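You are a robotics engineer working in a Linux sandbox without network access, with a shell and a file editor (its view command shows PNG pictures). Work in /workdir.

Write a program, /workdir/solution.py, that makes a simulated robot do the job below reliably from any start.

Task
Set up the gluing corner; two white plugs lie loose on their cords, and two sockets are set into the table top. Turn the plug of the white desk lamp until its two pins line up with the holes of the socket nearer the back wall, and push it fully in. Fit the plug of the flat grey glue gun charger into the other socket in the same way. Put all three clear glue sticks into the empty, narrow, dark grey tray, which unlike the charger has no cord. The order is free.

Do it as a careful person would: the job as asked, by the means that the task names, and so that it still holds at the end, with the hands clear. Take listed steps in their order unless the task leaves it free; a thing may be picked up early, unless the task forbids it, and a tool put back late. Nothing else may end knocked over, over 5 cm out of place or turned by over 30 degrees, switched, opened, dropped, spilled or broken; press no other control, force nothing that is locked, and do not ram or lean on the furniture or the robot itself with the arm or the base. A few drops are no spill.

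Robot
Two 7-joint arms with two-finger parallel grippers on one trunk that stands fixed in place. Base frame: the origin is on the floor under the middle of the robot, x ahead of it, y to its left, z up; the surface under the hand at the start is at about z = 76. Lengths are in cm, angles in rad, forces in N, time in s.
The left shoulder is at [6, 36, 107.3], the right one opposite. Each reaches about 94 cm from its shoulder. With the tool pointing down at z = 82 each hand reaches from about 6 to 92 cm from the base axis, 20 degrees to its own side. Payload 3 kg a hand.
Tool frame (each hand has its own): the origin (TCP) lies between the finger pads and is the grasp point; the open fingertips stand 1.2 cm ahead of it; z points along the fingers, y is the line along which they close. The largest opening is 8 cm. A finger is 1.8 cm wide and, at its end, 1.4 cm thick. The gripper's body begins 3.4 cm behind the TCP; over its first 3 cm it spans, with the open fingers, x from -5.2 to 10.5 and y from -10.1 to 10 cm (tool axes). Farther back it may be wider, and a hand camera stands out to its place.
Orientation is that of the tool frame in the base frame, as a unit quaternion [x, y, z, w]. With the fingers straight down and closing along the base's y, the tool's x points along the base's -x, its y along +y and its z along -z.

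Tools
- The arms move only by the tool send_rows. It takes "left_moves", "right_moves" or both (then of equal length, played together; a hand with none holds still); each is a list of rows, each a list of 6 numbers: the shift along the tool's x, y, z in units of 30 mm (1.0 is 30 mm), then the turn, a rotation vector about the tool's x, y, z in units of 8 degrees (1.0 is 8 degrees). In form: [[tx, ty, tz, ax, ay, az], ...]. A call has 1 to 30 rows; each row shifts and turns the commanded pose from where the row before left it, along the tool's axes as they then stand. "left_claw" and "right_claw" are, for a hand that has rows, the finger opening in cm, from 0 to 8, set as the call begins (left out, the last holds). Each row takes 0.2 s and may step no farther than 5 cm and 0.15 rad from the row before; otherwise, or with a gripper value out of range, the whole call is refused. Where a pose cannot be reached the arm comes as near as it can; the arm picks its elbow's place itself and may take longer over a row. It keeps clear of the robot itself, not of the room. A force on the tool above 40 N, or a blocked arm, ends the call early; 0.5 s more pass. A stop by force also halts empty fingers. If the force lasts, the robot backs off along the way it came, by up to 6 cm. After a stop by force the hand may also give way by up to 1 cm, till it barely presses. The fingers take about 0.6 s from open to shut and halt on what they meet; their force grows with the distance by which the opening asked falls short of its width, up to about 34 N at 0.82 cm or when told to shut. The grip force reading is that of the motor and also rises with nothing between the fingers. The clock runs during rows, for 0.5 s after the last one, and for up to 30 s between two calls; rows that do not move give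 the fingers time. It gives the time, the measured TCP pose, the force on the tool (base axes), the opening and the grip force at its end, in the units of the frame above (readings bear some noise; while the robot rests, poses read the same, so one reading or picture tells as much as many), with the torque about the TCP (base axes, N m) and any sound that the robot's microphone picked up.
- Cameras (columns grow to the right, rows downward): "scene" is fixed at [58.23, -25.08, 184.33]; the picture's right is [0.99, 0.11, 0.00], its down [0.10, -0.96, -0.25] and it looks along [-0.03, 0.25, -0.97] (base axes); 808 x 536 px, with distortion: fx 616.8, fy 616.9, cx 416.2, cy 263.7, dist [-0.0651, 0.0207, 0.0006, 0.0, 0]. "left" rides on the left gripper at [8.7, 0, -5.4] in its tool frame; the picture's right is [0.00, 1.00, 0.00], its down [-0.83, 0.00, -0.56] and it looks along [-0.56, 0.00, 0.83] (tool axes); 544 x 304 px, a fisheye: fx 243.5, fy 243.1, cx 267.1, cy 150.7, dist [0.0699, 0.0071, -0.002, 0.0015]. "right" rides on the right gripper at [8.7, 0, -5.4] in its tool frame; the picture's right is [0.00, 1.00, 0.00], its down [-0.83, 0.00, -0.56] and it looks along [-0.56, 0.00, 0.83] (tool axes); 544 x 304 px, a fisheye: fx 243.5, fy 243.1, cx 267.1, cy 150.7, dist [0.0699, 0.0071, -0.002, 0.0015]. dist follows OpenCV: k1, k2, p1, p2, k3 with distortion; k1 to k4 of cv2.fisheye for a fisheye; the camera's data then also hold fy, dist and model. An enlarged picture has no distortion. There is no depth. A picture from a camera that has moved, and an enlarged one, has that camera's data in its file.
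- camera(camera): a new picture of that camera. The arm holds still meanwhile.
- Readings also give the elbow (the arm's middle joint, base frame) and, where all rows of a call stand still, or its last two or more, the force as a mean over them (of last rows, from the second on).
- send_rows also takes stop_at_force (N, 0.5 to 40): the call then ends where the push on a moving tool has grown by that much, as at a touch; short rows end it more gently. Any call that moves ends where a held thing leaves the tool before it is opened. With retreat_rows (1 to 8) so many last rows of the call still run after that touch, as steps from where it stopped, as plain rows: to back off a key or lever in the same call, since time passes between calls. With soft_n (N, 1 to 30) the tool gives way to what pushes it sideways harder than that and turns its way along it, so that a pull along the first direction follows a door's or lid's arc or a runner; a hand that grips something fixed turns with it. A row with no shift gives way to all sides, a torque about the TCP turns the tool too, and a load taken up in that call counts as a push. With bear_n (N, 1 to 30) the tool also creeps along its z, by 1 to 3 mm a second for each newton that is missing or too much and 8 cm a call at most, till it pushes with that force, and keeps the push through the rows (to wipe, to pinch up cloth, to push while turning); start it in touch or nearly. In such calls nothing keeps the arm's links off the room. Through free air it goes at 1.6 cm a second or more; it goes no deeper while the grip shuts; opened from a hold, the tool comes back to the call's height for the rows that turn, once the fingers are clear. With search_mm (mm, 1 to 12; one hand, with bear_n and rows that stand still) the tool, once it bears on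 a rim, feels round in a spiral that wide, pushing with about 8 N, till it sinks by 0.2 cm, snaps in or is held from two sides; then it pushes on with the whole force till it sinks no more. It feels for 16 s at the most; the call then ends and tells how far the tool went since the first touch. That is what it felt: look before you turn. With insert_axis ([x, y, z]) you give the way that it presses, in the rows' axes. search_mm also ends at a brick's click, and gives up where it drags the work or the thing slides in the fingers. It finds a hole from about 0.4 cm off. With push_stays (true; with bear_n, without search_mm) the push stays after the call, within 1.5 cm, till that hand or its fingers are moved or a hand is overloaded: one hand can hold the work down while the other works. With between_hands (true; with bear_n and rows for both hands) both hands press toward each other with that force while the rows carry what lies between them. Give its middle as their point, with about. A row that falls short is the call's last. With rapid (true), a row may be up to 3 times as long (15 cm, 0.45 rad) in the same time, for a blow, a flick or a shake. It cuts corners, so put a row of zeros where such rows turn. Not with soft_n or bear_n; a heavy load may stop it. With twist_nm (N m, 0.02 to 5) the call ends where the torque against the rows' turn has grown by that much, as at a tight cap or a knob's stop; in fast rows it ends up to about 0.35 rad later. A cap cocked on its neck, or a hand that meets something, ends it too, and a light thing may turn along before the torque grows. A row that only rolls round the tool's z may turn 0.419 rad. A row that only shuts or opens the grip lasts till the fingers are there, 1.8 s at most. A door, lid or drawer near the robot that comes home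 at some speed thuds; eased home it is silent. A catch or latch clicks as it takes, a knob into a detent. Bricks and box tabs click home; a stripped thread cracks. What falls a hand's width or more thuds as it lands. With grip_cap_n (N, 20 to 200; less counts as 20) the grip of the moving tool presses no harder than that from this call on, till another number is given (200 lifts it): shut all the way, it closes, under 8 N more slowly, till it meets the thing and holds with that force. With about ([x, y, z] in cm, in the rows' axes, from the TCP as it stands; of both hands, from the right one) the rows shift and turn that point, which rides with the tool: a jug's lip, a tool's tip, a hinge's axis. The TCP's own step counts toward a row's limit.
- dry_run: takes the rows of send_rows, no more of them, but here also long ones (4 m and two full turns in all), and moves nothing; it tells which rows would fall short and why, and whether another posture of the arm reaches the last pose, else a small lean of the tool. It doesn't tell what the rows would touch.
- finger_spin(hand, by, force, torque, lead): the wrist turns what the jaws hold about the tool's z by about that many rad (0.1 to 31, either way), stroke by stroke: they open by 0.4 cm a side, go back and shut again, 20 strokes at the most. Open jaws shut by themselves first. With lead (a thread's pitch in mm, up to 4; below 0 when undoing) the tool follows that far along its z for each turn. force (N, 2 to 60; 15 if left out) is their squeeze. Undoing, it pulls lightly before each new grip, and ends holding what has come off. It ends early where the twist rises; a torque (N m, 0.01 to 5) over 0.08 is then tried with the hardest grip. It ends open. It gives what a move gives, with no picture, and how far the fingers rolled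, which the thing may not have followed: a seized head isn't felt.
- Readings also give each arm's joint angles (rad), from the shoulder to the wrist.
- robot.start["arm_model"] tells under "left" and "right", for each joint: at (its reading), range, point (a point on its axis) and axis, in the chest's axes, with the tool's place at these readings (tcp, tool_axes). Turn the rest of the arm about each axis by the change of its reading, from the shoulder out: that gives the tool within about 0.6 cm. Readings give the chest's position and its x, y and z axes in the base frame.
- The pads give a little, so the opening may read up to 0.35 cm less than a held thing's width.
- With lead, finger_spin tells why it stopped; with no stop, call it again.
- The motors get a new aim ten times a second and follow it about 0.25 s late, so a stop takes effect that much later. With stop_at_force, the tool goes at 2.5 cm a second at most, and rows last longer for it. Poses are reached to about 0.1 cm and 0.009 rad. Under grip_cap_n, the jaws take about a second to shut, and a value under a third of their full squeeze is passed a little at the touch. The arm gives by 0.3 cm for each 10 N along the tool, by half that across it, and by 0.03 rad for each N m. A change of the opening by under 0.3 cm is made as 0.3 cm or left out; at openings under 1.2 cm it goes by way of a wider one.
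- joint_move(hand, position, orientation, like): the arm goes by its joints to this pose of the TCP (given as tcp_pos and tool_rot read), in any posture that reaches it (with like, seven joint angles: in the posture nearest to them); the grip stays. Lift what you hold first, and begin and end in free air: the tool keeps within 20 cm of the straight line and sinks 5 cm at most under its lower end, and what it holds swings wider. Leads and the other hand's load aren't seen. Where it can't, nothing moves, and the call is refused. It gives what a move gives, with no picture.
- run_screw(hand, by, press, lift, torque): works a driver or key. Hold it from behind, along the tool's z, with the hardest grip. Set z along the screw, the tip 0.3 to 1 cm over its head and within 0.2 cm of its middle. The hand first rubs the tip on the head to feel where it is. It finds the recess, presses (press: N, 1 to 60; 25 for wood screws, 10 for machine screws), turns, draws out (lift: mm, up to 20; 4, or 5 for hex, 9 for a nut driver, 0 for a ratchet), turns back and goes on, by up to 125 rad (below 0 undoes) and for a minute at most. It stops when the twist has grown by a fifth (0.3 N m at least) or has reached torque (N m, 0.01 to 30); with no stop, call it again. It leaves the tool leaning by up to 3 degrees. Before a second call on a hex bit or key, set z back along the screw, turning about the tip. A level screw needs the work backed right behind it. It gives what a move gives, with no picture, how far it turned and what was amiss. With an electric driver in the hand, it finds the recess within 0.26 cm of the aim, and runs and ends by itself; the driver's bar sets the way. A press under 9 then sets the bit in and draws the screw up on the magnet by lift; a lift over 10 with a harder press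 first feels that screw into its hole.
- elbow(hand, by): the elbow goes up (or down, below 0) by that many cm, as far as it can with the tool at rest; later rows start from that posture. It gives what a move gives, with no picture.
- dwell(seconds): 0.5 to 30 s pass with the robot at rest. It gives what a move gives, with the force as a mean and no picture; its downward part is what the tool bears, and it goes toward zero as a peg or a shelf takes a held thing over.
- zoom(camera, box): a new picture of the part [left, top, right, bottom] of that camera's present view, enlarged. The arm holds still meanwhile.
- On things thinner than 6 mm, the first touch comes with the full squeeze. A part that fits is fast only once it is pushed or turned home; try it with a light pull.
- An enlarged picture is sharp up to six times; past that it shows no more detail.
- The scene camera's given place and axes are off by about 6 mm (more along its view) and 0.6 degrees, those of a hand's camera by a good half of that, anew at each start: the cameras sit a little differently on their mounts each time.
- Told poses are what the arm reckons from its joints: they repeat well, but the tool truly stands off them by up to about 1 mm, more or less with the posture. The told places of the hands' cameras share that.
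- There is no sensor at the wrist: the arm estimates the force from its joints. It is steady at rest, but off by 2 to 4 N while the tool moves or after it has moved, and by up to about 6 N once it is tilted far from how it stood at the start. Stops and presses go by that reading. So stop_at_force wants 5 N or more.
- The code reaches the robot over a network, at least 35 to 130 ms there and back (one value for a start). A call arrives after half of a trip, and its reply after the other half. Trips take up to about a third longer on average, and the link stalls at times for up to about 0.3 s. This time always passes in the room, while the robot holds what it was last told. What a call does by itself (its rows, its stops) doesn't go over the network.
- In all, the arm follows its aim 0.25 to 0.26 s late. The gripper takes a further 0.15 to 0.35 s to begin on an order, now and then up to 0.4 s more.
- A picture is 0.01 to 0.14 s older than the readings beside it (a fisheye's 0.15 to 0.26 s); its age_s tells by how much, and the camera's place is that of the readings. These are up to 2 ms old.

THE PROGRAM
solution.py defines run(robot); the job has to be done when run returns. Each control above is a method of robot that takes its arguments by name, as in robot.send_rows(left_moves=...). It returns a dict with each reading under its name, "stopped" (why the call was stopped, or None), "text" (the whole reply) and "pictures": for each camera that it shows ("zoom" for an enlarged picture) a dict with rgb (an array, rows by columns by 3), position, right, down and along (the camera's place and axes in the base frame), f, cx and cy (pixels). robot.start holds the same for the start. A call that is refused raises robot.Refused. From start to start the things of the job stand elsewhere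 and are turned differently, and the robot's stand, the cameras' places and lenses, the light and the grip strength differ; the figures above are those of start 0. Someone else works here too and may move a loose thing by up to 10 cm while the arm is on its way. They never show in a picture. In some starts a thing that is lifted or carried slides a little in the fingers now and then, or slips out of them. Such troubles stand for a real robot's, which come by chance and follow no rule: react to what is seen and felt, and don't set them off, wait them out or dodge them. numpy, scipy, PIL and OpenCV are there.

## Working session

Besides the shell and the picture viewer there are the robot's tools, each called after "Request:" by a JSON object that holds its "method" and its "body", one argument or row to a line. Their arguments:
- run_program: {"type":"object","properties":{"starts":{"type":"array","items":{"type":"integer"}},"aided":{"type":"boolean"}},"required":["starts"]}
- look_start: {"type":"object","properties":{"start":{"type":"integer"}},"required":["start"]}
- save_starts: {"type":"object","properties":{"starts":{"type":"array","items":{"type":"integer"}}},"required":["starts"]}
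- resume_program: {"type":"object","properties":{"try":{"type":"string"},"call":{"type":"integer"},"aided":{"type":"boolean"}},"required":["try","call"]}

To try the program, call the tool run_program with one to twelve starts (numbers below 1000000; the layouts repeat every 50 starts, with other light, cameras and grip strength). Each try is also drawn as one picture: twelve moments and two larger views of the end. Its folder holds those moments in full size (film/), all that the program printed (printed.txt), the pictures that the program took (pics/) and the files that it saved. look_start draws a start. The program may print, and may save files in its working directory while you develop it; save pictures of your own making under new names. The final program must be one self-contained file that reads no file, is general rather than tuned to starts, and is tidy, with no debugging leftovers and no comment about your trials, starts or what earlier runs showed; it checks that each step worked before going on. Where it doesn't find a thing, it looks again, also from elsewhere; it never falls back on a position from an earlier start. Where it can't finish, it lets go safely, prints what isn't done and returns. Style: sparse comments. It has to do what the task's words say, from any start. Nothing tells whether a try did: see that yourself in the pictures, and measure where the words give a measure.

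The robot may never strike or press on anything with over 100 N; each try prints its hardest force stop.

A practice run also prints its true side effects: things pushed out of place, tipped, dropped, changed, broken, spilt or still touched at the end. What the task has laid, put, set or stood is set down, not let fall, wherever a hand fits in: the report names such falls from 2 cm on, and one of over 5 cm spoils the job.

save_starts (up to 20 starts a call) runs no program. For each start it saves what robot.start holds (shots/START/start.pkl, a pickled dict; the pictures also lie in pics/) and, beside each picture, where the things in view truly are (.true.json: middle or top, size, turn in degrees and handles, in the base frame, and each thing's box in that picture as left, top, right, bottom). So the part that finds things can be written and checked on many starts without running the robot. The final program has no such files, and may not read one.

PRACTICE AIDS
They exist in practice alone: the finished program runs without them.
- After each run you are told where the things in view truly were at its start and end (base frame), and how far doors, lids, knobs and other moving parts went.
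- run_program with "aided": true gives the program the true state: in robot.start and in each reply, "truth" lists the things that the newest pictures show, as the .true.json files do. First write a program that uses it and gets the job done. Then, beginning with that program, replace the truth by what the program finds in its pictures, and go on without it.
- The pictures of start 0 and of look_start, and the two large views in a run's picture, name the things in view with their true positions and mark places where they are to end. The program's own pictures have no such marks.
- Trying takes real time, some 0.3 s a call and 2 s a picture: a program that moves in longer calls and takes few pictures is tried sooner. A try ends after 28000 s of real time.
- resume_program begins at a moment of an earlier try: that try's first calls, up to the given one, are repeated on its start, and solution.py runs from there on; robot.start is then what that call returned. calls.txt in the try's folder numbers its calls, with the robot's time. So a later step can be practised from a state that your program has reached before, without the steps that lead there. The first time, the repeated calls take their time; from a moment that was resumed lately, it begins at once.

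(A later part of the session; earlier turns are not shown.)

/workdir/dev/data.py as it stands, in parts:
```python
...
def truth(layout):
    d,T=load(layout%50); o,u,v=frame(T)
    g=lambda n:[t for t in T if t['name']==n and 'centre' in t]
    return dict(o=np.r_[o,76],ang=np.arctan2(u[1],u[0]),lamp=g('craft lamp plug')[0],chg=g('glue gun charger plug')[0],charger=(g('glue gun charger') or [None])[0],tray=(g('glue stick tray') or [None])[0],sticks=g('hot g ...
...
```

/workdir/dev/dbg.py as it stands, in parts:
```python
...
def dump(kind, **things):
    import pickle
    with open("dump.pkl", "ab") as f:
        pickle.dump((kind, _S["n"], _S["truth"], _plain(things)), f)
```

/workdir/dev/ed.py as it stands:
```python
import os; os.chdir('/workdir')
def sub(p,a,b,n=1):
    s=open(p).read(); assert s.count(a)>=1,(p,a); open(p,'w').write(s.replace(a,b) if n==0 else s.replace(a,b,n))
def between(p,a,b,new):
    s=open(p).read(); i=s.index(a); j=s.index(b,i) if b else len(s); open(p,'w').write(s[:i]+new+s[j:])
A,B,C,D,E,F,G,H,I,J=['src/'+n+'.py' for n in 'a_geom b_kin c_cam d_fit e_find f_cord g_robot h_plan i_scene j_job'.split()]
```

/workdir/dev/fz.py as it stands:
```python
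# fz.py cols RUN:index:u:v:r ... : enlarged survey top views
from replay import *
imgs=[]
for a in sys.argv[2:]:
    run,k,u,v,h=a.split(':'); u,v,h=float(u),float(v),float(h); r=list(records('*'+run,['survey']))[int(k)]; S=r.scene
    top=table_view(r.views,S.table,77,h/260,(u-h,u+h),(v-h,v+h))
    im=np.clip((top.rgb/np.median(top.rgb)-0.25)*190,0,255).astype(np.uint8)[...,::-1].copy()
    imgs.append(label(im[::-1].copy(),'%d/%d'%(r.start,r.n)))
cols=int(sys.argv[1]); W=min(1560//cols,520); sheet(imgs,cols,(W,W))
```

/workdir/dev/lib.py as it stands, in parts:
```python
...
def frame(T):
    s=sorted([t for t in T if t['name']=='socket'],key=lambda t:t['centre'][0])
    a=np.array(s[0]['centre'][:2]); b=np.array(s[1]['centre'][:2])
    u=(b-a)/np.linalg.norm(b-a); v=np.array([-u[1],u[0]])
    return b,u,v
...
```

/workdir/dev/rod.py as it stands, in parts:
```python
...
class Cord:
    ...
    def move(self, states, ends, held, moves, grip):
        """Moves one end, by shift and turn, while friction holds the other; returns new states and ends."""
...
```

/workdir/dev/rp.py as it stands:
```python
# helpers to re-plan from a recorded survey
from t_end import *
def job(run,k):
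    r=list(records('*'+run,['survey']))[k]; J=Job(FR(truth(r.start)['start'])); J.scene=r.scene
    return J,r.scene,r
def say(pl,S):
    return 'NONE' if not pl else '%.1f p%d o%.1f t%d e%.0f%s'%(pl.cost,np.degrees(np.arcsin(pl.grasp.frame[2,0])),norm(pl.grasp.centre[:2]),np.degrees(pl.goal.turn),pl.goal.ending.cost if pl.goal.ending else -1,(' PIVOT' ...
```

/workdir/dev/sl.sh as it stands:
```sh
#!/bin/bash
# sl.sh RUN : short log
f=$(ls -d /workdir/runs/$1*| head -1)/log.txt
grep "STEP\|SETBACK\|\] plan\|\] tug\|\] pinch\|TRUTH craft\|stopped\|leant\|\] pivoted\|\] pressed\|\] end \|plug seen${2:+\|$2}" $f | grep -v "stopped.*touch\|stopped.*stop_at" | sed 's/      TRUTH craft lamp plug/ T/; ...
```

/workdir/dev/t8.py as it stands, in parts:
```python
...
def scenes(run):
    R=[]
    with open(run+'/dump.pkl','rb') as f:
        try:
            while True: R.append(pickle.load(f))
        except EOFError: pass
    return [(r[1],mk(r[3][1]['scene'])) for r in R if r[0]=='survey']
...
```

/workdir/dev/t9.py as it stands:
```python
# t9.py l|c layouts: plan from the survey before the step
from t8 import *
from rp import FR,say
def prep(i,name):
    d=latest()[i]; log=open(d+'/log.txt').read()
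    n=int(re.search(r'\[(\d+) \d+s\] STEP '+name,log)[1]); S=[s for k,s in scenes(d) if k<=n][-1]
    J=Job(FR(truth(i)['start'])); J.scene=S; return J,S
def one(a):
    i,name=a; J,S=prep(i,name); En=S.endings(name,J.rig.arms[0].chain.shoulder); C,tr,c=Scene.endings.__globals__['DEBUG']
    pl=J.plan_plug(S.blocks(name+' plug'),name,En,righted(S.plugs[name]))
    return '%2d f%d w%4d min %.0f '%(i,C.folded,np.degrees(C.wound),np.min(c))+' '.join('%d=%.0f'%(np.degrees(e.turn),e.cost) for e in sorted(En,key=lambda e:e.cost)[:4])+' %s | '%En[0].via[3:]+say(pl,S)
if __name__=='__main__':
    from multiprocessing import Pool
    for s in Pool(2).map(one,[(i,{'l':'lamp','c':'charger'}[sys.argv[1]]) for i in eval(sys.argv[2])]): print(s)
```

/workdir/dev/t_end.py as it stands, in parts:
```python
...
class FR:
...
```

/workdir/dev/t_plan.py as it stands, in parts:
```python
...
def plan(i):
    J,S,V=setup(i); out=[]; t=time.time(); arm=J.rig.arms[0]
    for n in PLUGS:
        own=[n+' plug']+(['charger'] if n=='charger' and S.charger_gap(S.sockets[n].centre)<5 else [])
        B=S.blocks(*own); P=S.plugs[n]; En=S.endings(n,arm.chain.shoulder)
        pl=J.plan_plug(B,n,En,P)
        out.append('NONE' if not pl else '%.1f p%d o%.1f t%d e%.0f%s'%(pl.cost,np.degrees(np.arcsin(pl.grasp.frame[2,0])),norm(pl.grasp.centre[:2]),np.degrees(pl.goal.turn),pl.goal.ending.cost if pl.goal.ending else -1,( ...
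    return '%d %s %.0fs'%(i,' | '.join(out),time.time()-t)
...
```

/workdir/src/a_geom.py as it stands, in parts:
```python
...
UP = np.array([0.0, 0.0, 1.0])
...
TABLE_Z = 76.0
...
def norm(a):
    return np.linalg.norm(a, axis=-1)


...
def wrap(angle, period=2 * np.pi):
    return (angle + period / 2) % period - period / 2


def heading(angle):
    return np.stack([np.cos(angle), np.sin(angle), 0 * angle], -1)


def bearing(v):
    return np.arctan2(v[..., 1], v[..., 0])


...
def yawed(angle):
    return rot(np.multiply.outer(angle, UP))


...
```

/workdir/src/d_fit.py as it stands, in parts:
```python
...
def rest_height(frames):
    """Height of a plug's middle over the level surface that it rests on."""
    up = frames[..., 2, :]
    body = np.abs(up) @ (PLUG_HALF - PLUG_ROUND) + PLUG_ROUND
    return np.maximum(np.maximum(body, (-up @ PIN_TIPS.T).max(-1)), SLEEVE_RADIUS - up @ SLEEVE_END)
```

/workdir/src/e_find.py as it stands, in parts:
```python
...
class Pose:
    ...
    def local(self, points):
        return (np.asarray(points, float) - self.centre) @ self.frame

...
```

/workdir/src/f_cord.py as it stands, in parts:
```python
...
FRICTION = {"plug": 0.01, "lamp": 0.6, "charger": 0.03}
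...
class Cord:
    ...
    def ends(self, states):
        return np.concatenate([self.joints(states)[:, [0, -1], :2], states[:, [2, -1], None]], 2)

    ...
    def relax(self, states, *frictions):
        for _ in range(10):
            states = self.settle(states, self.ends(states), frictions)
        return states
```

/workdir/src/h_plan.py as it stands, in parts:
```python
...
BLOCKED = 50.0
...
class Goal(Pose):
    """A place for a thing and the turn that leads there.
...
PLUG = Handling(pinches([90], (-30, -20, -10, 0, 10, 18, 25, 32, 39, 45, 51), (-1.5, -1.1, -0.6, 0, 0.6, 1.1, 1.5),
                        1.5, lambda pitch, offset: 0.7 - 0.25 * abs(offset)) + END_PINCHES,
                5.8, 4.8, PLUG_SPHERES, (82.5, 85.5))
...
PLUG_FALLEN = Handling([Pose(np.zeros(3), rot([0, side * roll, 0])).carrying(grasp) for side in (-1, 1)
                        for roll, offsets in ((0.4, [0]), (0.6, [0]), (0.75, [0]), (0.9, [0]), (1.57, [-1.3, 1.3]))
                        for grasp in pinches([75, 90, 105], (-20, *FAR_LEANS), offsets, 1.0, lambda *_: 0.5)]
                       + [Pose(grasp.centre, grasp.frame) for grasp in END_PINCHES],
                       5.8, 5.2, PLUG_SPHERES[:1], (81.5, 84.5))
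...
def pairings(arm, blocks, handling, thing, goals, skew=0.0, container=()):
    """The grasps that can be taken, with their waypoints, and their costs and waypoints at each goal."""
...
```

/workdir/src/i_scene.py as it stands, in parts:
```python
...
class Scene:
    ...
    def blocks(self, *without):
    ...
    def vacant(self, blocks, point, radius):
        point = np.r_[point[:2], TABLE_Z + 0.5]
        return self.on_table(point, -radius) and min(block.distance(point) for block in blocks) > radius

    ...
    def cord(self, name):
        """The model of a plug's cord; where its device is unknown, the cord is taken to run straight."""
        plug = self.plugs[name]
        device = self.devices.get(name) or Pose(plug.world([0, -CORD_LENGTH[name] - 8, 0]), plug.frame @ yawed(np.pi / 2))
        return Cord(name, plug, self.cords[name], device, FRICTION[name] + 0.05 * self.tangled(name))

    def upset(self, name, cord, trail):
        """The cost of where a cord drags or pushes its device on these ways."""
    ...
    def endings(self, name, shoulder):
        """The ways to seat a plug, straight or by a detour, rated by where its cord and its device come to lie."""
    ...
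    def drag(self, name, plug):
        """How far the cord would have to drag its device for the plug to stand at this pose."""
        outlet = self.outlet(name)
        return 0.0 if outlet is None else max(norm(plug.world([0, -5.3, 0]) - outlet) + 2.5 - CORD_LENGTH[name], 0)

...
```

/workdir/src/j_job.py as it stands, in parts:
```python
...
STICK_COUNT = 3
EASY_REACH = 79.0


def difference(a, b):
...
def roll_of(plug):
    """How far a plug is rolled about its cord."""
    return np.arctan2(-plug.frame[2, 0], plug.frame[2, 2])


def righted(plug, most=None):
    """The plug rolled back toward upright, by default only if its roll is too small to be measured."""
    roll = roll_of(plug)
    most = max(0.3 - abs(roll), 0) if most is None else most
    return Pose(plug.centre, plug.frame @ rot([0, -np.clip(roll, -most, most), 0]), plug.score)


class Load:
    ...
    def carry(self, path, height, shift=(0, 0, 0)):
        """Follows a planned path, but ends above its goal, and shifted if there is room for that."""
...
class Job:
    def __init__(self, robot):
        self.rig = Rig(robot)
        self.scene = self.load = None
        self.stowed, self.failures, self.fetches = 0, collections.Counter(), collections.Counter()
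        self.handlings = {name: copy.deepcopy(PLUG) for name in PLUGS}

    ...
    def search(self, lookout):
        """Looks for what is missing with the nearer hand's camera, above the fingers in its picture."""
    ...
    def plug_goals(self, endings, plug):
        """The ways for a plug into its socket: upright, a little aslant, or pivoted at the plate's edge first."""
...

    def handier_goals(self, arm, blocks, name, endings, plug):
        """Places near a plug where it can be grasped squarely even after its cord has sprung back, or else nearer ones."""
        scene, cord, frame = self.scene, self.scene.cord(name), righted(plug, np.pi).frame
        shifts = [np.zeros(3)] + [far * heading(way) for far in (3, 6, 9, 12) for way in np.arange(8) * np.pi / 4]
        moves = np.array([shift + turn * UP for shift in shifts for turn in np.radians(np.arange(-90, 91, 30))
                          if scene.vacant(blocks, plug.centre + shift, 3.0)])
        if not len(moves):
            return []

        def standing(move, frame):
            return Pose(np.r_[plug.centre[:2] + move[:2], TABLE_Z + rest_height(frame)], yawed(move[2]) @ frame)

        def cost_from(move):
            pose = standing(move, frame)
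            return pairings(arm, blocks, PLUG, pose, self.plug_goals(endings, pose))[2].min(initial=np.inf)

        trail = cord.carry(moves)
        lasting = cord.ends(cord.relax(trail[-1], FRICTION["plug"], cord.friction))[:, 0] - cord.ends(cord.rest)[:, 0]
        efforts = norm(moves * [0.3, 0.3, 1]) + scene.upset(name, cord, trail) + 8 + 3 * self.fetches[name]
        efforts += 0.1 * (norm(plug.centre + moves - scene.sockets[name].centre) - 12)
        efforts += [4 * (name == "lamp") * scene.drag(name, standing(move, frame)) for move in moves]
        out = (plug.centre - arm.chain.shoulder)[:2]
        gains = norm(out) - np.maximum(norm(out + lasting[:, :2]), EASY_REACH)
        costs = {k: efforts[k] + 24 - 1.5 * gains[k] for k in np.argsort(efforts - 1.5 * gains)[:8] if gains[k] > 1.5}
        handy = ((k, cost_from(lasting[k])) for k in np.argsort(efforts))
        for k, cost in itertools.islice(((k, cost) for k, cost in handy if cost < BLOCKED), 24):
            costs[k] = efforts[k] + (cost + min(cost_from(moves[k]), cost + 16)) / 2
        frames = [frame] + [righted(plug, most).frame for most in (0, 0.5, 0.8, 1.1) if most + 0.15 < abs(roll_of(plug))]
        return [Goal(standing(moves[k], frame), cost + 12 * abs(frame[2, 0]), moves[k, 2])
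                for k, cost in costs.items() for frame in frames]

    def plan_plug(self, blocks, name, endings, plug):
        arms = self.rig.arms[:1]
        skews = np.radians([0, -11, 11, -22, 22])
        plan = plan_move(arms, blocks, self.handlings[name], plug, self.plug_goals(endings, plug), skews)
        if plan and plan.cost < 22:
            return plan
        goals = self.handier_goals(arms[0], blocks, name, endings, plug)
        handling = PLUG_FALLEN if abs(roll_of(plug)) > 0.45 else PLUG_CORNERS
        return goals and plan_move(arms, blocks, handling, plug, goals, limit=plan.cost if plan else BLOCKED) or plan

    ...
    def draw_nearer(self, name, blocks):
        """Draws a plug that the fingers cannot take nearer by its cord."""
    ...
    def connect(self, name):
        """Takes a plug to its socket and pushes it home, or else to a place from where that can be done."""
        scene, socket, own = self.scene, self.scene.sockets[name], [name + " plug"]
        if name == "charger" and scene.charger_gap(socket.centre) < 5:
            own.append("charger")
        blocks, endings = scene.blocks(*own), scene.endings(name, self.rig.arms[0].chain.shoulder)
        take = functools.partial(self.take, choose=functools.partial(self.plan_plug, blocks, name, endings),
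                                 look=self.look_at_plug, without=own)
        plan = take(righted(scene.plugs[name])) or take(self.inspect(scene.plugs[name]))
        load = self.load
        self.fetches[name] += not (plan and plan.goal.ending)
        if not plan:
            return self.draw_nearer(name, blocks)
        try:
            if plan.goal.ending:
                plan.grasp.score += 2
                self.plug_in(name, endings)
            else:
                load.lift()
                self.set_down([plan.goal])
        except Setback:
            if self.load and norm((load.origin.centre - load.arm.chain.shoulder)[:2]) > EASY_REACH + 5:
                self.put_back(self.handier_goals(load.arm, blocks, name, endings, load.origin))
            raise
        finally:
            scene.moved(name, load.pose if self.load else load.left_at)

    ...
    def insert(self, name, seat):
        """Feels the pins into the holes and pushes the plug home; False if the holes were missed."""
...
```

```bash
cd /workdir && python3 - <<'E'
import sys; sys.path.insert(0,'dev')
from ed import *
sub(J,'''        lasting = cord.ends(cord.relax(trail[-1], FRICTION["plug"], cord.friction))[:, 0] - cord.ends(cord.rest)[:, 0]
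        efforts = norm(moves * [0.3, 0.3, 1]) + scene.upset(name, cord, trail) + 8 + 3 * self.fetches[name]
''','''        sprung = cord.ends(cord.relax(trail[-1], FRICTION["plug"], cord.friction)) - cord.ends(cord.rest)
        lasting = 0.45 * moves + 0.35 * sprung[:, 0]
        efforts = norm(moves * [0.3, 0.3, 1]) + scene.upset(name, cord, trail) + 8
''')
sub(J,'''        return [Goal(standing(moves[k], frame), cost + 12 * abs(frame[2, 0]), moves[k, 2])
''','''        extra = 3 * self.fetches[name] - max(min(costs.values(), default=0) - 24, 0)
        return [Goal(standing(moves[k], frame), cost + extra + 12 * abs(frame[2, 0]), moves[k, 2])
''')
sub(J,'''        self.fetches[name] += not (plan and plan.goal.ending)
        if not plan:
            return self.draw_nearer(name, blocks)
''','''        if not plan:
            self.fetches[name] = 1
            return self.draw_nearer(name, blocks)
        self.fetches[name] += not plan.goal.ending
''')
E
cd dev; OMP_NUM_THREADS=1 python3 t9.py l "range(50)" 2>&1 | cut -c1-150
```

```text
 0 f0 w-123 min 7 69=0 -110=4 [0. 0.] | 9.4 p-10 o0.6 t69 e0 PIVOT
 1 f1 w -74 min 2 47=0 -132=13 [6. 6.] | 34.5 p42 o2.1 t-59 e-1 FETCH [-8. -2.]
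 2 f1 w  -4 min 32 61=0 -118=3 -298=5 [6. 6.] | 14.6 p52 o0.0 t59 e-1 FETCH [-6.  7.]
 3 f0 w -10 min 2 172=0 -7=1 [0. 0.] | 1.5 p-10 o0.0 t-7 e1
 4 f0 w 126 min 0 55=0 235=15 [0. 0.] | 6.4 p39 o0.6 t55 e0
 5 f1 w -95 min 10 13=0 -166=0 193=28 [6. 6.] | 20.9 p0 o0.6 t13 e0 PIVOT skew -22
 6 f1 w -18 min 13 89=0 -90=2 [6. 6.] | 1.4 p32 o0.0 t89 e0
 7 f0 w -35 min 1 69=0 -110=5 [0. 0.] | 7.0 p-29 o0.0 t-110 e5
 8 f0 w -48 min 9 -173=0 6=2 [0. 0.] | 11.2 p39 o0.6 t6 e2 skew 22
 9 f0 w  51 min 5 -72=0 107=7 [0. 0.] | 13.4 p51 o1.1 t-72 e0 skew -22
10 f0 w  33 min 2 59=0 239=7 [0. 0.] | 13.0 p45 o1.1 t59 e0 skew 22
11 f1 w  70 min 3 -63=0 116=12 [6. 6.] | 18.9 p52 o2.1 t-29 e-1 FETCH [-4.  8.]
12 f1 w-144 min 2 -38=0 -218=9 [6. 6.] | 7.2 p45 o1.1 t-38 e0
13 f0 w -15 min 2 150=0 -29=5 [0. 0.] | 6.4 p-29 o0.6 t-29 e5
14 f0 w 114 min 2 114=0 294=17 [0. 0.] | 3.1 p39 o0.0 t114 e0
15 f0 w  72 min 1 68=0 248=11 [0. 0.] | 1.4 p32 o0.0 t68 e0
16 f1 w-177 min 12 -189=0 -9=0 170=29 [2.32 6.  ] | 3.1 p25 o0.0 t-9 e0
17 f0 w  -8 min 2 169=0 -10=1 [0. 0.] | 2.1 p32 o0.0 t-10 e1
18 f0 w  73 min 9 229=0 49=7 [0. 0.] | 17.0 p35 o1.0 t-29 e-1 FETCH [-16.   9.]
19 f1 w 179 min 1 118=0 298=19 [6. 6.] | 5.9 p0 o0.0 t118 e0 PIVOT
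20 f1 w -39 min 6 66=0 -113=6 [6. 6.] | 6.9 p45 o0.6 t66 e0 skew 11
21 f0 w-100 min 1 81=0 -98=8 [0. 0.] | 7.0 p32 o0.0 t81 e0 skew 22
22 f0 w   3 min 1 121=0 -58=6 [0. 0.] | 6.1 p0 o0.0 t121 e0 PIVOT
23 f0 w -60 min 1 72=0 -107=6 [0. 0.] | 6.0 p-19 o0.0 t72 e0 PIVOT
24 f0 w 119 min 3 132=0 312=19 [0. 0.] | 6.0 p-10 o0.0 t132 e0 PIVOT
25 f1 w -66 min 3 34=0 -145=11 [6. 6.] | 4.4 p39 o0.0 t34 e0 skew 11
26 f1 w-115 min 2 -5=0 -185=13 [6. 6.] | 1.4 p32 o0.0 t-5 e0
27 f0 w   9 min 2 157=0 -22=4 [0. 0.] | 5.9 p39 o0.0 t-22 e4
28 f0 w  41 min 2 70=0 250=8 [0. 0.] | 19.9 p51 o1.1 t250 e8 skew -11
29 f0 w 160 min 6 103=0 283=11 -76=31 [0. 0.] | 24.0 p45 o1.1 t283 e11 skew -11
30 f0 w 153 min 8 110=0 290=9 -69=21 [0. 0.] | 12.4 p45 o0.6 t290 e9
31 f0 w -11 min 5 31=0 211=0 [0. 0.] | 7.4 p45 o0.6 t31 e0 skew 22
32 f0 w -65 min 17 -24=0 -204=16 155=17 [0. 0.] | NONE
33 f0 w  81 min 2 110=0 290=15 [0. 0.] | 7.7 p-19 o0.0 t110 e0 PIVOT
34 f0 w -81 min 0 66=0 -113=5 [0. 0.] | 9.4 p-19 o0.6 t66 e0 PIVOT
35 f0 w-128 min 1 -79=0 -259=25 100=32 [0. 0.] | 8.2 p-29 o0.6 t-79 e0 skew -22
36 f0 w-116 min 1 5=0 -174=7 [0. 0.] | 1.6 p32 o0.0 t5 e0
37 f0 w-128 min 1 -23=0 -203=7 [0. 0.] | 1.0 p-19 o0.0 t-23 e0
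38 f0 w  -2 min 3 194=0 14=1 [0. 0.] | 7.8 p39 o0.0 t14 e1 skew 22
39 f0 w -61 min 1 42=0 -137=6 [0. 0.] | 4.7 p18 o0.6 t42 e0
40 f0 w -98 min 0 39=0 -140=8 [0. 0.] | 7.4 p32 o1.1 t39 e0
41 f0 w-112 min 0 -4=0 -184=6 [0. 0.] | 0.5 p-10 o0.0 t-4 e0
42 f0 w  -6 min 2 189=0 9=2 [0. 0.] | 5.1 p45 o0.6 t9 e2
43 f0 w 105 min 1 89=0 269=28 [0. 0.] | 9.9 p-10 o0.6 t89 e0 PIVOT
44 f0 w   6 min 10 77=0 -102=4 [0. 0.] | 16.9 p41 o0.0 t-29 e-1 FETCH [-6.  8.]
45 f0 w -96 min 13 -69=0 -249=7 110=26 [0. 0.] | 11.9 p42 o0.0 t-29 e-1 FETCH [-2.  9.]
46 f0 w -25 min 2 105=0 -74=6 [0. 0.] | 11.4 p-10 o1.1 t105 e0 PIVOT
47 f0 w 157 min 3 99=0 279=13 -80=32 [0. 0.] | 7.0 p-19 o0.0 t99 e0 PIVOT
48 f0 w-101 min 15 -175=0 4=9 [0. 0.] | 19.4 p0 o0.0 t-29 e-1 FETCH [-11.  -4.]
49 f0 w 157 min 6 176=0 356=23 [0. 0.] | 19.6 p-10 o1.5 t176 e0 PIVOT
```

```bash
cd /workdir && dev/sl.sh 060_start632 | grep -v "row \| Tc \|plug seen" | sed -n '/STEP lamp/,$p' | cut -c1-110 | head -60; ls runs/060_start632/pics | wc -l; cd dev; python3 fz.py 3 060_start632:0:-4:8:14 060_start632:2:-4:8:14 060_start632:4:-4:8:14
```

```text
[17] STEP lamp
[19]  T err [-0.51 -0.50 0.48] z 78.10 yaw err -0.46 tilt 3.80 true 2
[19] SETBACK the cord cannot be reached
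[28]  T err [0.08 -0.31 -0.01] z 78.10 yaw err 0.49 tilt 1.43 true 2
[28] STEP charger
[28] plan 2.29 grasp [0.00 0.00 0.70] 18.00 skew 0.00 goal [-19.50 0.00 1.20] turn -148.14
[30] plan 3.11 grasp [-0.00 -0.60 0.55] 25.00 skew 0.00 goal [-19.50 0.00 1.20] turn -147.53
[53] end 1.89 [11.58 4.56 0.46] True
[65]  T err [0.08 -0.31 -0.01] z 78.10 yaw err 0.45 tilt 1.45 true 2
[65] STEP lamp
[67]  T err [0.05 -0.26 0.31] z 78.10 yaw err -0.15 tilt 2.16 true 2
[67] tug [-1.94 3.96 1.60] [-11.28 7.53 1.60] 11.55 138.00 0.00
[72] pinch 2.50 0.50
[75] tugged 0.50
[89]  T err [0.12 -0.28 -0.11] z 77.80 yaw err -2.67 tilt 68.69 true 69
[89] STEP lamp
[91]  T err [-0.07 -0.22 0.19] z 77.80 yaw err -2.26 tilt 68.42 true 69
[91] tug [-4.39 6.05 1.60] [-13.73 9.62 1.60] 7.89 148.00 0.00
[96] pinch 2.50 0.00
[100] pinch 0.80 0.00
[104] pinch -0.80 0.00
[117]  T err [0.14 -0.30 -0.15] z 77.80 yaw err -3.44 tilt 71.01 true 70
[117] STEP lamp
[119]  T err [0.15 -0.10 0.20] z 77.80 yaw err -3.75 tilt 70.77 true 70
[119] tug [-4.01 7.05 1.60] [-14.01 6.77 1.60] 5.81 138.00 0.00
[124] pinch 2.50 0.00
[128] pinch 0.80 0.53
[131] tugged 0.53
[144]  T err [-0.05 -0.05 0.05] z 77.80 yaw err 32.12 tilt 79.77 true 79
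[144] STEP lamp
[144] plan 34.24 grasp [1.79 0.00 0.31] -85.00 skew 0.00 goal [-10.29 3.25 1.77] turn 0.00
[146]  T err [0.12 -0.12 0.13] z 77.80 yaw err 12.30 tilt 79.96 true 79
[146] plan 33.28 grasp [1.79 0.00 0.31] -85.00 skew 0.00 goal [-12.30 5.26 1.78] turn 30.00
[164]  T err [0.15 -0.20 -0.18] z 77.80 yaw err -9.54 tilt 70.98 true 70
[164] STEP lamp
[164] plan 35.02 grasp [1.79 -0.00 0.31] 85.00 skew 0.00 goal [-11.48 5.51 2.03] turn 0.00
[166]  T err [-0.07 0.02 0.11] z 77.80 yaw err -0.53 tilt 70.06 true 70
[166] plan 34.47 grasp [1.79 -0.00 0.31] 85.00 skew 0.00 goal [-11.71 5.71 2.05] turn 0.00
[184]  T err [0.18 -0.24 -0.22] z 77.80 yaw err -5.20 tilt 70.13 true 69
[184] STEP lamp
[184] plan 37.38 grasp [1.74 -0.00 0.62] 75.00 skew 0.00 goal [-10.94 5.91 2.32] turn 0.00
[186]  T err [-0.08 -0.03 0.18] z 77.80 yaw err 1.61 tilt 68.25 true 69
[186] plan 36.78 grasp [1.79 -0.00 0.31] 85.00 skew 0.00 goal [-11.21 6.10 2.09] turn 0.00
[204]  T err [0.22 -0.25 -0.17] z 77.80 yaw err -4.91 tilt 70.75 true 70
[204] STEP lamp
[204] plan 41.00 grasp [1.79 -0.00 0.31] 85.00 skew 0.00 goal [-10.64 5.83 2.04] turn 0.00
[206]  T err [-0.07 -0.06 0.15] z 77.80 yaw err -0.46 tilt 69.51 true 70
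[206] plan 40.14 grasp [1.79 -0.00 0.31] 85.00 skew 0.00 goal [-10.93 6.01 2.07] turn 0.00
[224]  T err [0.23 -0.23 -0.21] z 77.80 yaw err -5.04 tilt 70.59 true 69
[224] STEP lamp
[224] plan 44.41 grasp [1.79 0.00 0.31] -85.00 skew 0.00 goal [-10.43 6.39 2.04] turn 0.00
[226]  T err [0.12 0.11 0.11] z 77.80 yaw err 2.00 tilt 71.21 true 69
[226] plan 44.26 grasp [1.79 -0.00 0.31] 85.00 skew 0.00 goal [-10.54 6.73 2.03] turn 0.00
[228]  T err [-0.04 -0.00 0.07] z 77.80 yaw err 0.98 tilt 68.85 true 69
[228] plan 42.94 grasp [0.39 0.00 0.31] -23.77 skew 0.00 goal [-10.71 6.59 2.32] turn 0.00
[247]  T err [0.21 -0.24 -0.16] z 77.80 yaw err -4.59 tilt 71.35 true 70
[247] STEP lamp
[247] plan 47.01 grasp [1.79 -0.00 0.31] 85.00 skew 0.00 goal [-10.97 6.57 2.02] turn 0.00
[249]  T err [-0.03 -0.05 0.13] z 77.80 yaw err 2.23 tilt 69.56 true 70
[249] plan 45.50 grasp [0.39 0.00 0.31] -23.77 skew 0.00 goal [-11.22 6.75 2.32] turn 0.00
516
```

View /workdir/dev/a.png

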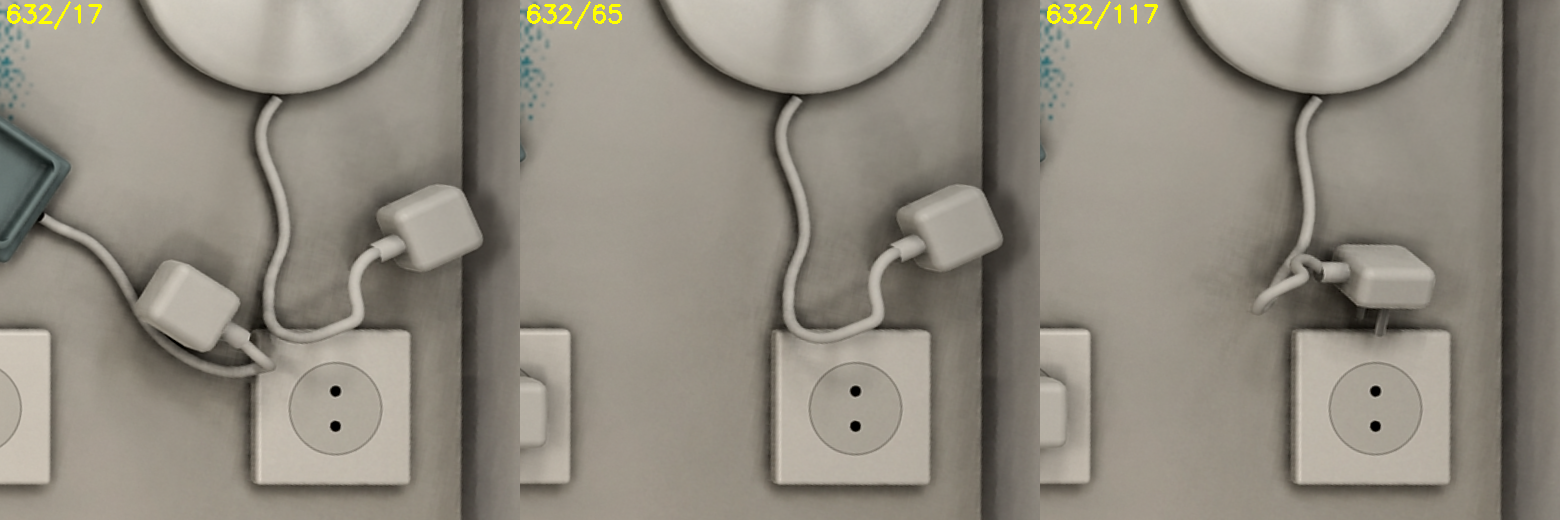

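```bash
cd /workdir && grep -n "def rest_height" -A10 src/*.py | cut -d- -f3- ; cd dev; cat > t16.py <<'E'
# plans for all recorded scenes with a fallen plug
from t8 import *
from rp import FR,say
def cases():
    for d in sorted(glob.glob('/workdir/runs/*_start*')):
        if int(d.split('/')[-1][:3])<31 or not os.path.exists(d+'/dump.pkl'): continue
        log=open(d+'/log.txt').read(); last=None
        for n,S in scenes(d):
            m=re.search(r'\[%d \d+s\] STEP (lamp|charger)'%n,log)
            if m and len(S.cords)==len(S.plugs) and abs(roll_of(S.plugs[m[1]]))>0.45:
                p=S.plugs[m[1]]
                if last is None or norm(last-p.centre)>1.2: yield d,n,m[1]
                last=p.centre
def one(a):
    d,n,name=a; S=dict(scenes(d))[n]; J=Job(FR(truth(int(d.split('start')[1])%50)['start'])); J.scene=S; arm=J.rig.arms[0]; p=S.plugs[name]; t=time.time()
    En=S.endings(name,arm.chain.shoulder); pl=J.plan_plug(S.blocks(name+' plug'),name,En,righted(p)); out=p.centre-arm.chain.shoulder
    return '%s/%d %s R%.0f at %s nose %4.0f roll %3.0f | '%(d[-12:],n,name[0],norm(out[:2]),S.table.local(p.centre)[:2].round(),np.degrees(wrap(bearing(p.frame[:,1])-bearing(out))),np.degrees(roll_of(p)))+say(pl,S)+(' roll %.0f R%.0f'%(np.degrees(roll_of(pl.goal)),norm((pl.goal.centre-arm.chain.shoulder)[:2])) if pl else '')+' %.0fs'%(time.time()-t)
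if __name__=='__main__':
    from multiprocessing import Pool
    for s in Pool(2).map(one,list(cases())): print(s)
E
OMP_NUM_THREADS=1 python3 t16.py | tee t16_old.txt
```

```text
src/d_fit.py:164:def rest_height(frames):
    """Height of a plug's middle over the level surface that it rests on."""
    up = frames[..., 2, :]
    body = np.abs(up) @ (PLUG_HALF - PLUG_ROUND) + PLUG_ROUND
    return np.maximum(np.maximum(body, (-up @ PIN_TIPS.T).max(-1)), SLEEVE_RADIUS - up @ SLEEVE_END)


031_start418/53 l R79 at [-20.  14.] nose   77 roll -65 | 23.1 p65 o1.6 t-29 e-1 FETCH [-17.  13.] roll -65 R80 2s
034_start418/8 l R78 at [-20.  13.] nose   78 roll -51 | 16.4 p25 o0.8 t-29 e-1 FETCH [-22.  15.] roll -22 R79 2s
034_start418/27 l R79 at [-22.  15.] nose   66 roll -67 | 34.8 p75 o1.7 t-29 e-1 FETCH [-19.  15.] roll -67 R81 2s
034_start418/45 l R79 at [-24.  17.] nose   37 roll -51 | 21.3 p45 o1.3 t29 e-1 FETCH [-21.  17.] roll -51 R81 2s
034_start418/88 l R83 at [-19.  19.] nose    3 roll -31 | 19.3 p-19 o0.6 t118 e3 PIVOT skew -22 roll -0 R77 0s
041_start368/55 l R78 at [-20.  13.] nose   79 roll -55 | 18.1 p35 o1.0 t-29 e-1 FETCH [-22.  16.] roll -26 R79 2s
041_start368/73 l R80 at [-19.  15.] nose   34 roll -47 | 16.4 p24 o0.2 t-59 e-1 FETCH [-15.  10.] roll -0 R79 3s
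041_start370/306 l R72 at [-21.  13.] nose   70 roll  31 | 11.7 p39 o1.1 t271 e2 roll -0 R90 1s
041_start382/91 l R91 at [-1.  7.] nose  -31 roll -65 | NONE 1s
041_start382/146 l R79 at [-12.   2.] nose  -68 roll -75 | 23.1 p-75 o1.7 t0 e-1 FETCH [-12.   2.] roll -46 R79 2s
041_start388/52 l R70 at [-24.   4.] nose  146 roll -64 | 17.3 p-35 o1.0 t59 e-1 FETCH [-19.   8.] roll -0 R76 2s
045_start409/95 l R88 at [2. 6.] nose -180 roll -57 | 19.6 p29 o0.4 t0 e-1 FETCH [-0.  8.] roll -29 R88 1s
045_start409/137 l R85 at [-5.  9.] nose  145 roll -32 | 1.8 p25 o0.6 t175 e0 roll -0 R83 1s
045_start420/284 l R80 at [-9. -1.] nose  171 roll  27 | 9.0 p18 o0.6 t182 e0 PIVOT roll -0 R84 0s
045_start438/57 l R70 at [-24.   4.] nose  163 roll -42 | 14.1 p-35 o1.0 t90 e-1 FETCH [-19.   8.] roll -0 R76 3s
045_start438/92 l R72 at [-24.   8.] nose  161 roll -69 | 14.1 p-35 o1.0 t29 e-1 FETCH [-24.   8.] roll 0 R72 3s
045_start438/128 l R73 at [-26.   9.] nose  149 roll -69 | 14.1 p-35 o1.0 t29 e-1 FETCH [-26.   6.] roll 0 R70 3s
045_start438/187 l R74 at [-27.  11.] nose  131 roll -77 | 14.3 p45 o1.3 t29 e-1 FETCH [-28.   8.] roll 0 R71 3s
045_start438/256 l R73 at [-26.  10.] nose -113 roll  47 | 14.6 p25 o0.8 t59 e-1 FETCH [-23.   9.] roll -0 R74 3s
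045_start468/48 l R78 at [-20.  13.] nose   80 roll -57 | 21.3 p35 o1.0 t-29 e-1 FETCH [-22.  15.] roll -28 R79 2s
045_start468/64 l R79 at [-18.  13.] nose   31 roll -41 | 14.7 p18 o1.5 t93 e1 skew -11 roll -0 R81 0s
045_start482/106 l R90 at [-1.  7.] nose  -34 roll -67 | NONE 1s
045_start482/160 l R85 at [-7.  7.] nose  -50 roll -70 | 25.5 p-84 o1.8 t0 e-1 FETCH [-7.  4.] roll -41 R84 2s
046_start518/140 l R73 at [-20.   7.] nose  165 roll -41 | 6.0 p25 o0.6 t140 e0 roll -0 R81 0s
051_start588/94 c R83 at [-5.  5.] nose -158 roll -50 | 16.2 p21 o0.4 t0 e-1 FETCH [-7.  3.] roll -21 R80 2s
051_start588/113 c R79 at [-7.  0.] nose -120 roll -57 | 15.1 p-65 o1.6 t0 e-1 FETCH [-7.  0.] roll -29 R79 4s
051_start588/156 c R76 at [-8. -2.] nose -125 roll -44 | 10.3 p45 o1.3 t-29 e-1 FETCH [-11.  -2.] roll -0 R74 4s
051_start588/224 c R76 at [-8. -3.] nose -129 roll -36 | 17.1 p35 o1.0 t-90 e0 roll -0 R69 0s
055_start609/136 l R87 at [-1.  8.] nose  152 roll -69 | NONE 2s
055_start609/196 l R86 at [-2.  8.] nose  154 roll -69 | NONE 2s
055_start645/158 c R74 at [-7.  4.] nose  150 roll -27 | 0.9 p-10 o0.0 t-2 e0 VIA roll -0 R61 1s
060_start618/54 l R73 at [-21.   7.] nose  108 roll -79 | 18.3 p45 o1.3 t90 e-1 FETCH [-18.   9.] roll 0 R76 3s
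060_start618/74 l R72 at [-20.   6.] nose  157 roll  32 | 19.1 p45 o1.3 t-29 e-1 FETCH [-11.   5.] roll -0 R77 2s
060_start632/89 l R92 at [1. 7.] nose  -22 roll -69 | NONE 1s
060_start632/144 l R79 at [-12.   5.] nose  -62 roll -80 | 21.9 p-84 o1.8 t29 e-1 FETCH [-12.   5.] roll -51 R79 1s
060_start632/331 l R78 at [-14.   6.] nose  -33 roll -84 | 20.7 p-75 o1.7 t0 e-1 FETCH [-11.   6.] roll -38 R81 2s
060_start632/358 l R72 at [-22.  10.] nose  -42 roll -75 | 15.5 p-55 o1.5 t0 e-1 FETCH [-22.  10.] roll -12 R72 2s
060_start632/385 l R67 at [-29.  11.] nose  -63 roll -89 | 19.4 p75 o1.7 t0 e-1 FETCH [-29.  11.] roll -26 R67 1s
060_start632/416 l R62 at [-33.   8.] nose -111 roll -89 | 17.0 p-45 o1.3 t59 e-1 FETCH [-30.   8.] roll 0 R65 2s
060_start632/470 l R64 at [-30.   9.] nose  -44 roll -152 | NONE 1s
061_start618/54 l R77 at [-18.  11.] nose   76 roll -66 | 17.0 p35 o1.0 t-29 e-1 FETCH [-16.   9.] roll -20 R76 2s
061_start618/180 l R79 at [-5.  3.] nose  -99 roll -76 | 20.2 p-84 o1.8 t90 e-1 FETCH [-7.  5.] roll -47 R80 2s
063_start620/209 l R82 at [-8.  3.] nose  -22 roll  51 | 25.0 p-25 o0.8 t29 e-1 FETCH [-12.   7.] roll -0 R79 2s
063_start620/233 l R79 at [-12.   6.] nose  -36 roll  27 | 11.0 p-29 o0.6 t-156 e0 roll -0 R89 1s
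063_start620/337 l R82 at [-8.  3.] nose  -16 roll  50 | 25.1 p8 o0.3 t0 e-1 FETCH [-12.   8.] roll 0 R79 1s
071_start656/75 l R81 at [-8.  4.] nose  -88 roll  31 | 4.0 p-29 o0.0 t45 e0 skew 11 roll -0 R84 1s
```

```bash
cd /workdir && python3 - <<'E'
import sys; sys.path.insert(0,'dev')
from ed import *
s=open(J).read()
a=s.index('    def handier_goals('); b=s.index('    def plan_plug(')
new='''    def handier_goals(self, arm, blocks, name, endings, plug):
        """Places near a plug from where it is easier to go on even after its cord has sprung back, or else nearer ones."""
        scene, cord, roll = self.scene, self.scene.cord(name), abs(roll_of(plug))
        shifts = [np.zeros(3)] + [far * heading(way) for far in (3, 6, 9, 12) for way in np.arange(8) * np.pi / 4]
        moves = np.array([shift + turn * UP for shift in shifts for turn in np.radians(np.arange(-90, 91, 30))
                          if scene.vacant(blocks, plug.centre + shift, 3.0)])
        if not len(moves):
            return []

        def resting(move, rolled):
            frame = righted(plug, roll - rolled).frame
            return Pose(np.r_[plug.centre[:2] + move[:2], TABLE_Z + rest_height(frame)], yawed(move[2]) @ frame)

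        def cost_from(move, rolled):
            pose = resting(move, rolled)
            ways = [(PLUG, self.plug_goals(endings, pose))]
            ways += [(PLUG_FALLEN, [Goal(resting(move, 0.2), 14 + relapse, 0.0)])] * (rolled > 0)
            return min(pairings(arm, blocks, handling, pose, goals)[2].min(initial=np.inf) for handling, goals in ways)

        trail, relapse, goals = cord.carry(moves), 6 * self.rightings[name] * (roll > FALLEN), []
        sprung = cord.ends(cord.relax(trail[-1], FRICTION["plug"], cord.friction)) - cord.ends(cord.rest)
        lasting = 0.45 * moves + 0.35 * sprung[:, 0]
        efforts = norm(moves * [0.3, 0.3, 1]) + scene.upset(name, cord, trail) + 8
        efforts += 0.1 * (norm(plug.centre + moves - scene.sockets[name].centre) - 12)
        efforts += [4 * (name == "lamp") * scene.drag(name, resting(move, 0)) for move in moves]
        out = (plug.centre - arm.chain.shoulder)[:2]
        gains = norm(out) - np.maximum(norm(out + lasting[:, :2]), EASY_REACH - 6 * (roll > FALLEN))
        for rolled, left in [(0, (0, 0.2, 0.38)), (roll, [roll])] if roll > FALLEN else [(0, {0, roll * (roll > 0.15)})]:
            costs = {k: efforts[k] + 24 - 1.5 * gains[k] + 8 * (rolled > 0)
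                     for k in np.argsort(efforts - 1.5 * gains)[:8] if gains[k] > 1.5}
            handy = ((k, cost_from(lasting[k], rolled)) for k in np.argsort(efforts) if moves[k].any() or not rolled)
            for k, cost in itertools.islice(((k, cost) for k, cost in handy if cost < BLOCKED), 24):
                costs[k] = efforts[k] + (cost + min(cost_from(moves[k], rolled), cost + 16)) / 2
            goals += [Goal(resting(moves[k], angle), cost + (0 if rolled else 12 * angle + relapse), moves[k, 2])
                      for k, cost in costs.items() for angle in left]
        extra = 3 * self.fetches[name] - max(min((goal.cost for goal in goals), default=0) - 24, 0)
        return [Goal(goal, goal.cost + extra, goal.turn) for goal in goals]

'''
open(J,'w').write(s[:a]+new+s[b:])
sub(J,'handling = PLUG_FALLEN if abs(roll_of(plug)) > 0.45 else','handling = PLUG_FALLEN if abs(roll_of(plug)) > FALLEN else')
sub(J,'EASY_REACH = 79.0\n','EASY_REACH = 79.0\nFALLEN = 0.45\n')
sub(J,'''        self.stowed, self.failures, self.fetches = 0, collections.Counter(), collections.Counter()
''','''        self.stowed = 0
        self.failures, self.fetches, self.rightings = (collections.Counter() for _ in range(3))
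''')
sub(J,'''        self.fetches[name] += not plan.goal.ending
''','''        self.fetches[name] += not plan.goal.ending
        self.rightings[name] += plan.handling is PLUG_FALLEN and abs(roll_of(plan.goal)) < FALLEN
''')
sub(J,'* (rolled > 0)\n            return min','* bool(rolled)\n            return min')
E
cd dev; OMP_NUM_THREADS=1 python3 t16.py | cut -c5-; python3 fz.py 3 061_start618:0:-12:8:17 061_start618:1:-12:8:17 061_start609:0:-10:5:17
```

```text
start418/53 l R79 at [-20.  14.] nose   77 roll -65 | 27.4 p65 o1.6 t-90 e-1 FETCH [-14.   7.] roll -65 R77 4s
start418/8 l R78 at [-20.  13.] nose   78 roll -51 | 16.7 p25 o0.8 t-29 e-1 FETCH [-22.  15.] roll -22 R79 4s
start418/27 l R79 at [-22.  15.] nose   66 roll -67 | 32.9 p75 o1.7 t-90 e-1 FETCH [-16.   9.] roll -67 R77 5s
start418/45 l R79 at [-24.  17.] nose   37 roll -51 | 21.8 p45 o1.3 t-59 e-1 FETCH [-22.  19.] roll -0 R82 3s
start418/88 l R83 at [-19.  19.] nose    3 roll -31 | 19.3 p-19 o0.6 t118 e3 PIVOT skew -22 roll -0 R77 0s
start368/55 l R78 at [-20.  13.] nose   79 roll -55 | 18.1 p25 o0.8 t-29 e-1 FETCH [-22.  16.] roll -22 R79 5s
start368/73 l R80 at [-19.  15.] nose   34 roll -47 | 16.4 p24 o0.2 t-59 e-1 FETCH [-15.  10.] roll -0 R79 4s
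start370/306 l R72 at [-21.  13.] nose   70 roll  31 | 11.7 p39 o1.1 t271 e2 roll -0 R90 1s
start382/91 l R91 at [-1.  7.] nose  -31 roll -65 | NONE 2s
start382/146 l R79 at [-12.   2.] nose  -68 roll -75 | 25.8 p-75 o1.7 t59 e-1 FETCH [-12.   5.] roll -75 R80 4s
start388/52 l R70 at [-24.   4.] nose  146 roll -64 | 17.3 p-35 o1.0 t59 e-1 FETCH [-19.   8.] roll -0 R76 4s
start409/95 l R88 at [2. 6.] nose -180 roll -57 | 19.2 p29 o0.4 t0 e-1 FETCH [-7.  7.] roll -22 R81 2s
start409/137 l R85 at [-5.  9.] nose  145 roll -32 | 1.8 p25 o0.6 t175 e0 roll -0 R83 1s
start420/284 l R80 at [-9. -1.] nose  171 roll  27 | 9.0 p18 o0.6 t182 e0 PIVOT roll -0 R84 1s
start438/57 l R70 at [-24.   4.] nose  163 roll -42 | 14.1 p-35 o1.0 t90 e-1 FETCH [-19.   8.] roll -0 R76 4s
start438/92 l R72 at [-24.   8.] nose  161 roll -69 | 14.1 p-35 o1.0 t29 e-1 FETCH [-24.   8.] roll 0 R72 5s
start438/128 l R73 at [-26.   9.] nose  149 roll -69 | 14.1 p-35 o1.0 t29 e-1 FETCH [-26.   6.] roll 0 R70 5s
start438/187 l R74 at [-27.  11.] nose  131 roll -77 | 14.3 p45 o1.3 t29 e-1 FETCH [-28.   8.] roll 0 R71 5s
start438/256 l R73 at [-26.  10.] nose -113 roll  47 | 14.6 p25 o0.8 t59 e-1 FETCH [-23.   9.] roll -0 R74 4s
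start468/48 l R78 at [-20.  13.] nose   80 roll -57 | 26.2 p55 o1.5 t-90 e-1 FETCH [-17.  13.] roll -57 R80 4s
start468/64 l R79 at [-18.  13.] nose   31 roll -41 | 14.7 p18 o1.5 t93 e1 skew -11 roll -0 R81 0s
start482/106 l R90 at [-1.  7.] nose  -34 roll -67 | NONE 2s
start482/160 l R85 at [-7.  7.] nose  -50 roll -70 | 41.9 p-84 o1.8 t-29 e-1 FETCH [-11.   2.] roll -70 R79 3s
start518/140 l R73 at [-20.   7.] nose  165 roll -41 | 6.0 p25 o0.6 t140 e0 roll -0 R81 1s
start588/94 c R83 at [-5.  5.] nose -158 roll -50 | 15.8 p21 o0.4 t0 e-1 FETCH [-7.  3.] roll -11 R80 3s
start588/113 c R79 at [-7.  0.] nose -120 roll -57 | 14.8 p65 o1.6 t-29 e-1 FETCH [-10.   1.] roll -22 R77 6s
start588/156 c R76 at [-8. -2.] nose -125 roll -44 | 10.3 p45 o1.3 t-29 e-1 FETCH [-11.  -2.] roll -0 R74 6s
start588/224 c R76 at [-8. -3.] nose -129 roll -36 | 17.1 p35 o1.0 t-90 e0 roll -0 R69 1s
start609/136 l R87 at [-1.  8.] nose  152 roll -69 | NONE 4s
start609/196 l R86 at [-2.  8.] nose  154 roll -69 | NONE 4s
start645/158 c R74 at [-7.  4.] nose  150 roll -27 | 0.9 p-10 o0.0 t-2 e0 VIA roll -0 R61 2s
start618/54 l R73 at [-21.   7.] nose  108 roll -79 | 18.3 p45 o1.3 t90 e-1 FETCH [-18.   9.] roll 0 R76 5s
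start618/74 l R72 at [-20.   6.] nose  157 roll  32 | 18.5 p-45 o1.3 t-90 e-1 FETCH [-16.  10.] roll 11 R78 4s
start632/89 l R92 at [1. 7.] nose  -22 roll -69 | NONE 2s
start632/144 l R79 at [-12.   5.] nose  -62 roll -80 | 40.5 p-84 o1.8 t0 e-1 FETCH [-17.   9.] roll -80 R77 3s
start632/331 l R78 at [-14.   6.] nose  -33 roll -84 | 33.2 p-84 o1.8 t59 e-1 FETCH [-17.   8.] roll -84 R77 4s
start632/358 l R72 at [-22.  10.] nose  -42 roll -75 | 15.5 p-55 o1.5 t0 e-1 FETCH [-22.  10.] roll -11 R72 3s
start632/385 l R67 at [-29.  11.] nose  -63 roll -89 | 25.1 p-84 o1.8 t29 e-1 FETCH [-29.  11.] roll -89 R67 3s
start632/416 l R62 at [-33.   8.] nose -111 roll -89 | 17.0 p-45 o1.3 t59 e-1 FETCH [-30.   8.] roll 0 R65 3s
start632/470 l R64 at [-30.   9.] nose  -44 roll -152 | NONE 1s
start618/54 l R77 at [-18.  11.] nose   76 roll -66 | 17.4 p35 o1.0 t-29 e-1 FETCH [-18.  14.] roll -22 R80 6s
start618/180 l R79 at [-5.  3.] nose  -99 roll -76 | 37.5 p-84 o1.8 t-29 e-1 FETCH [-10.  -1.] roll -76 R73 4s
start620/209 l R82 at [-8.  3.] nose  -22 roll  51 | 23.2 p24 o0.3 t29 e-1 FETCH [-8.  3.] roll 51 R82 4s
start620/233 l R79 at [-12.   6.] nose  -36 roll  27 | 11.0 p-29 o0.6 t-156 e0 roll -0 R89 1s
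start620/337 l R82 at [-8.  3.] nose  -16 roll  50 | 23.1 p-24 o0.3 t29 e-1 FETCH [-8.  3.] roll 50 R82 3s
start656/75 l R81 at [-8.  4.] nose  -88 roll  31 | 4.0 p-29 o0.0 t45 e0 skew 11 roll -0 R84 1s
```

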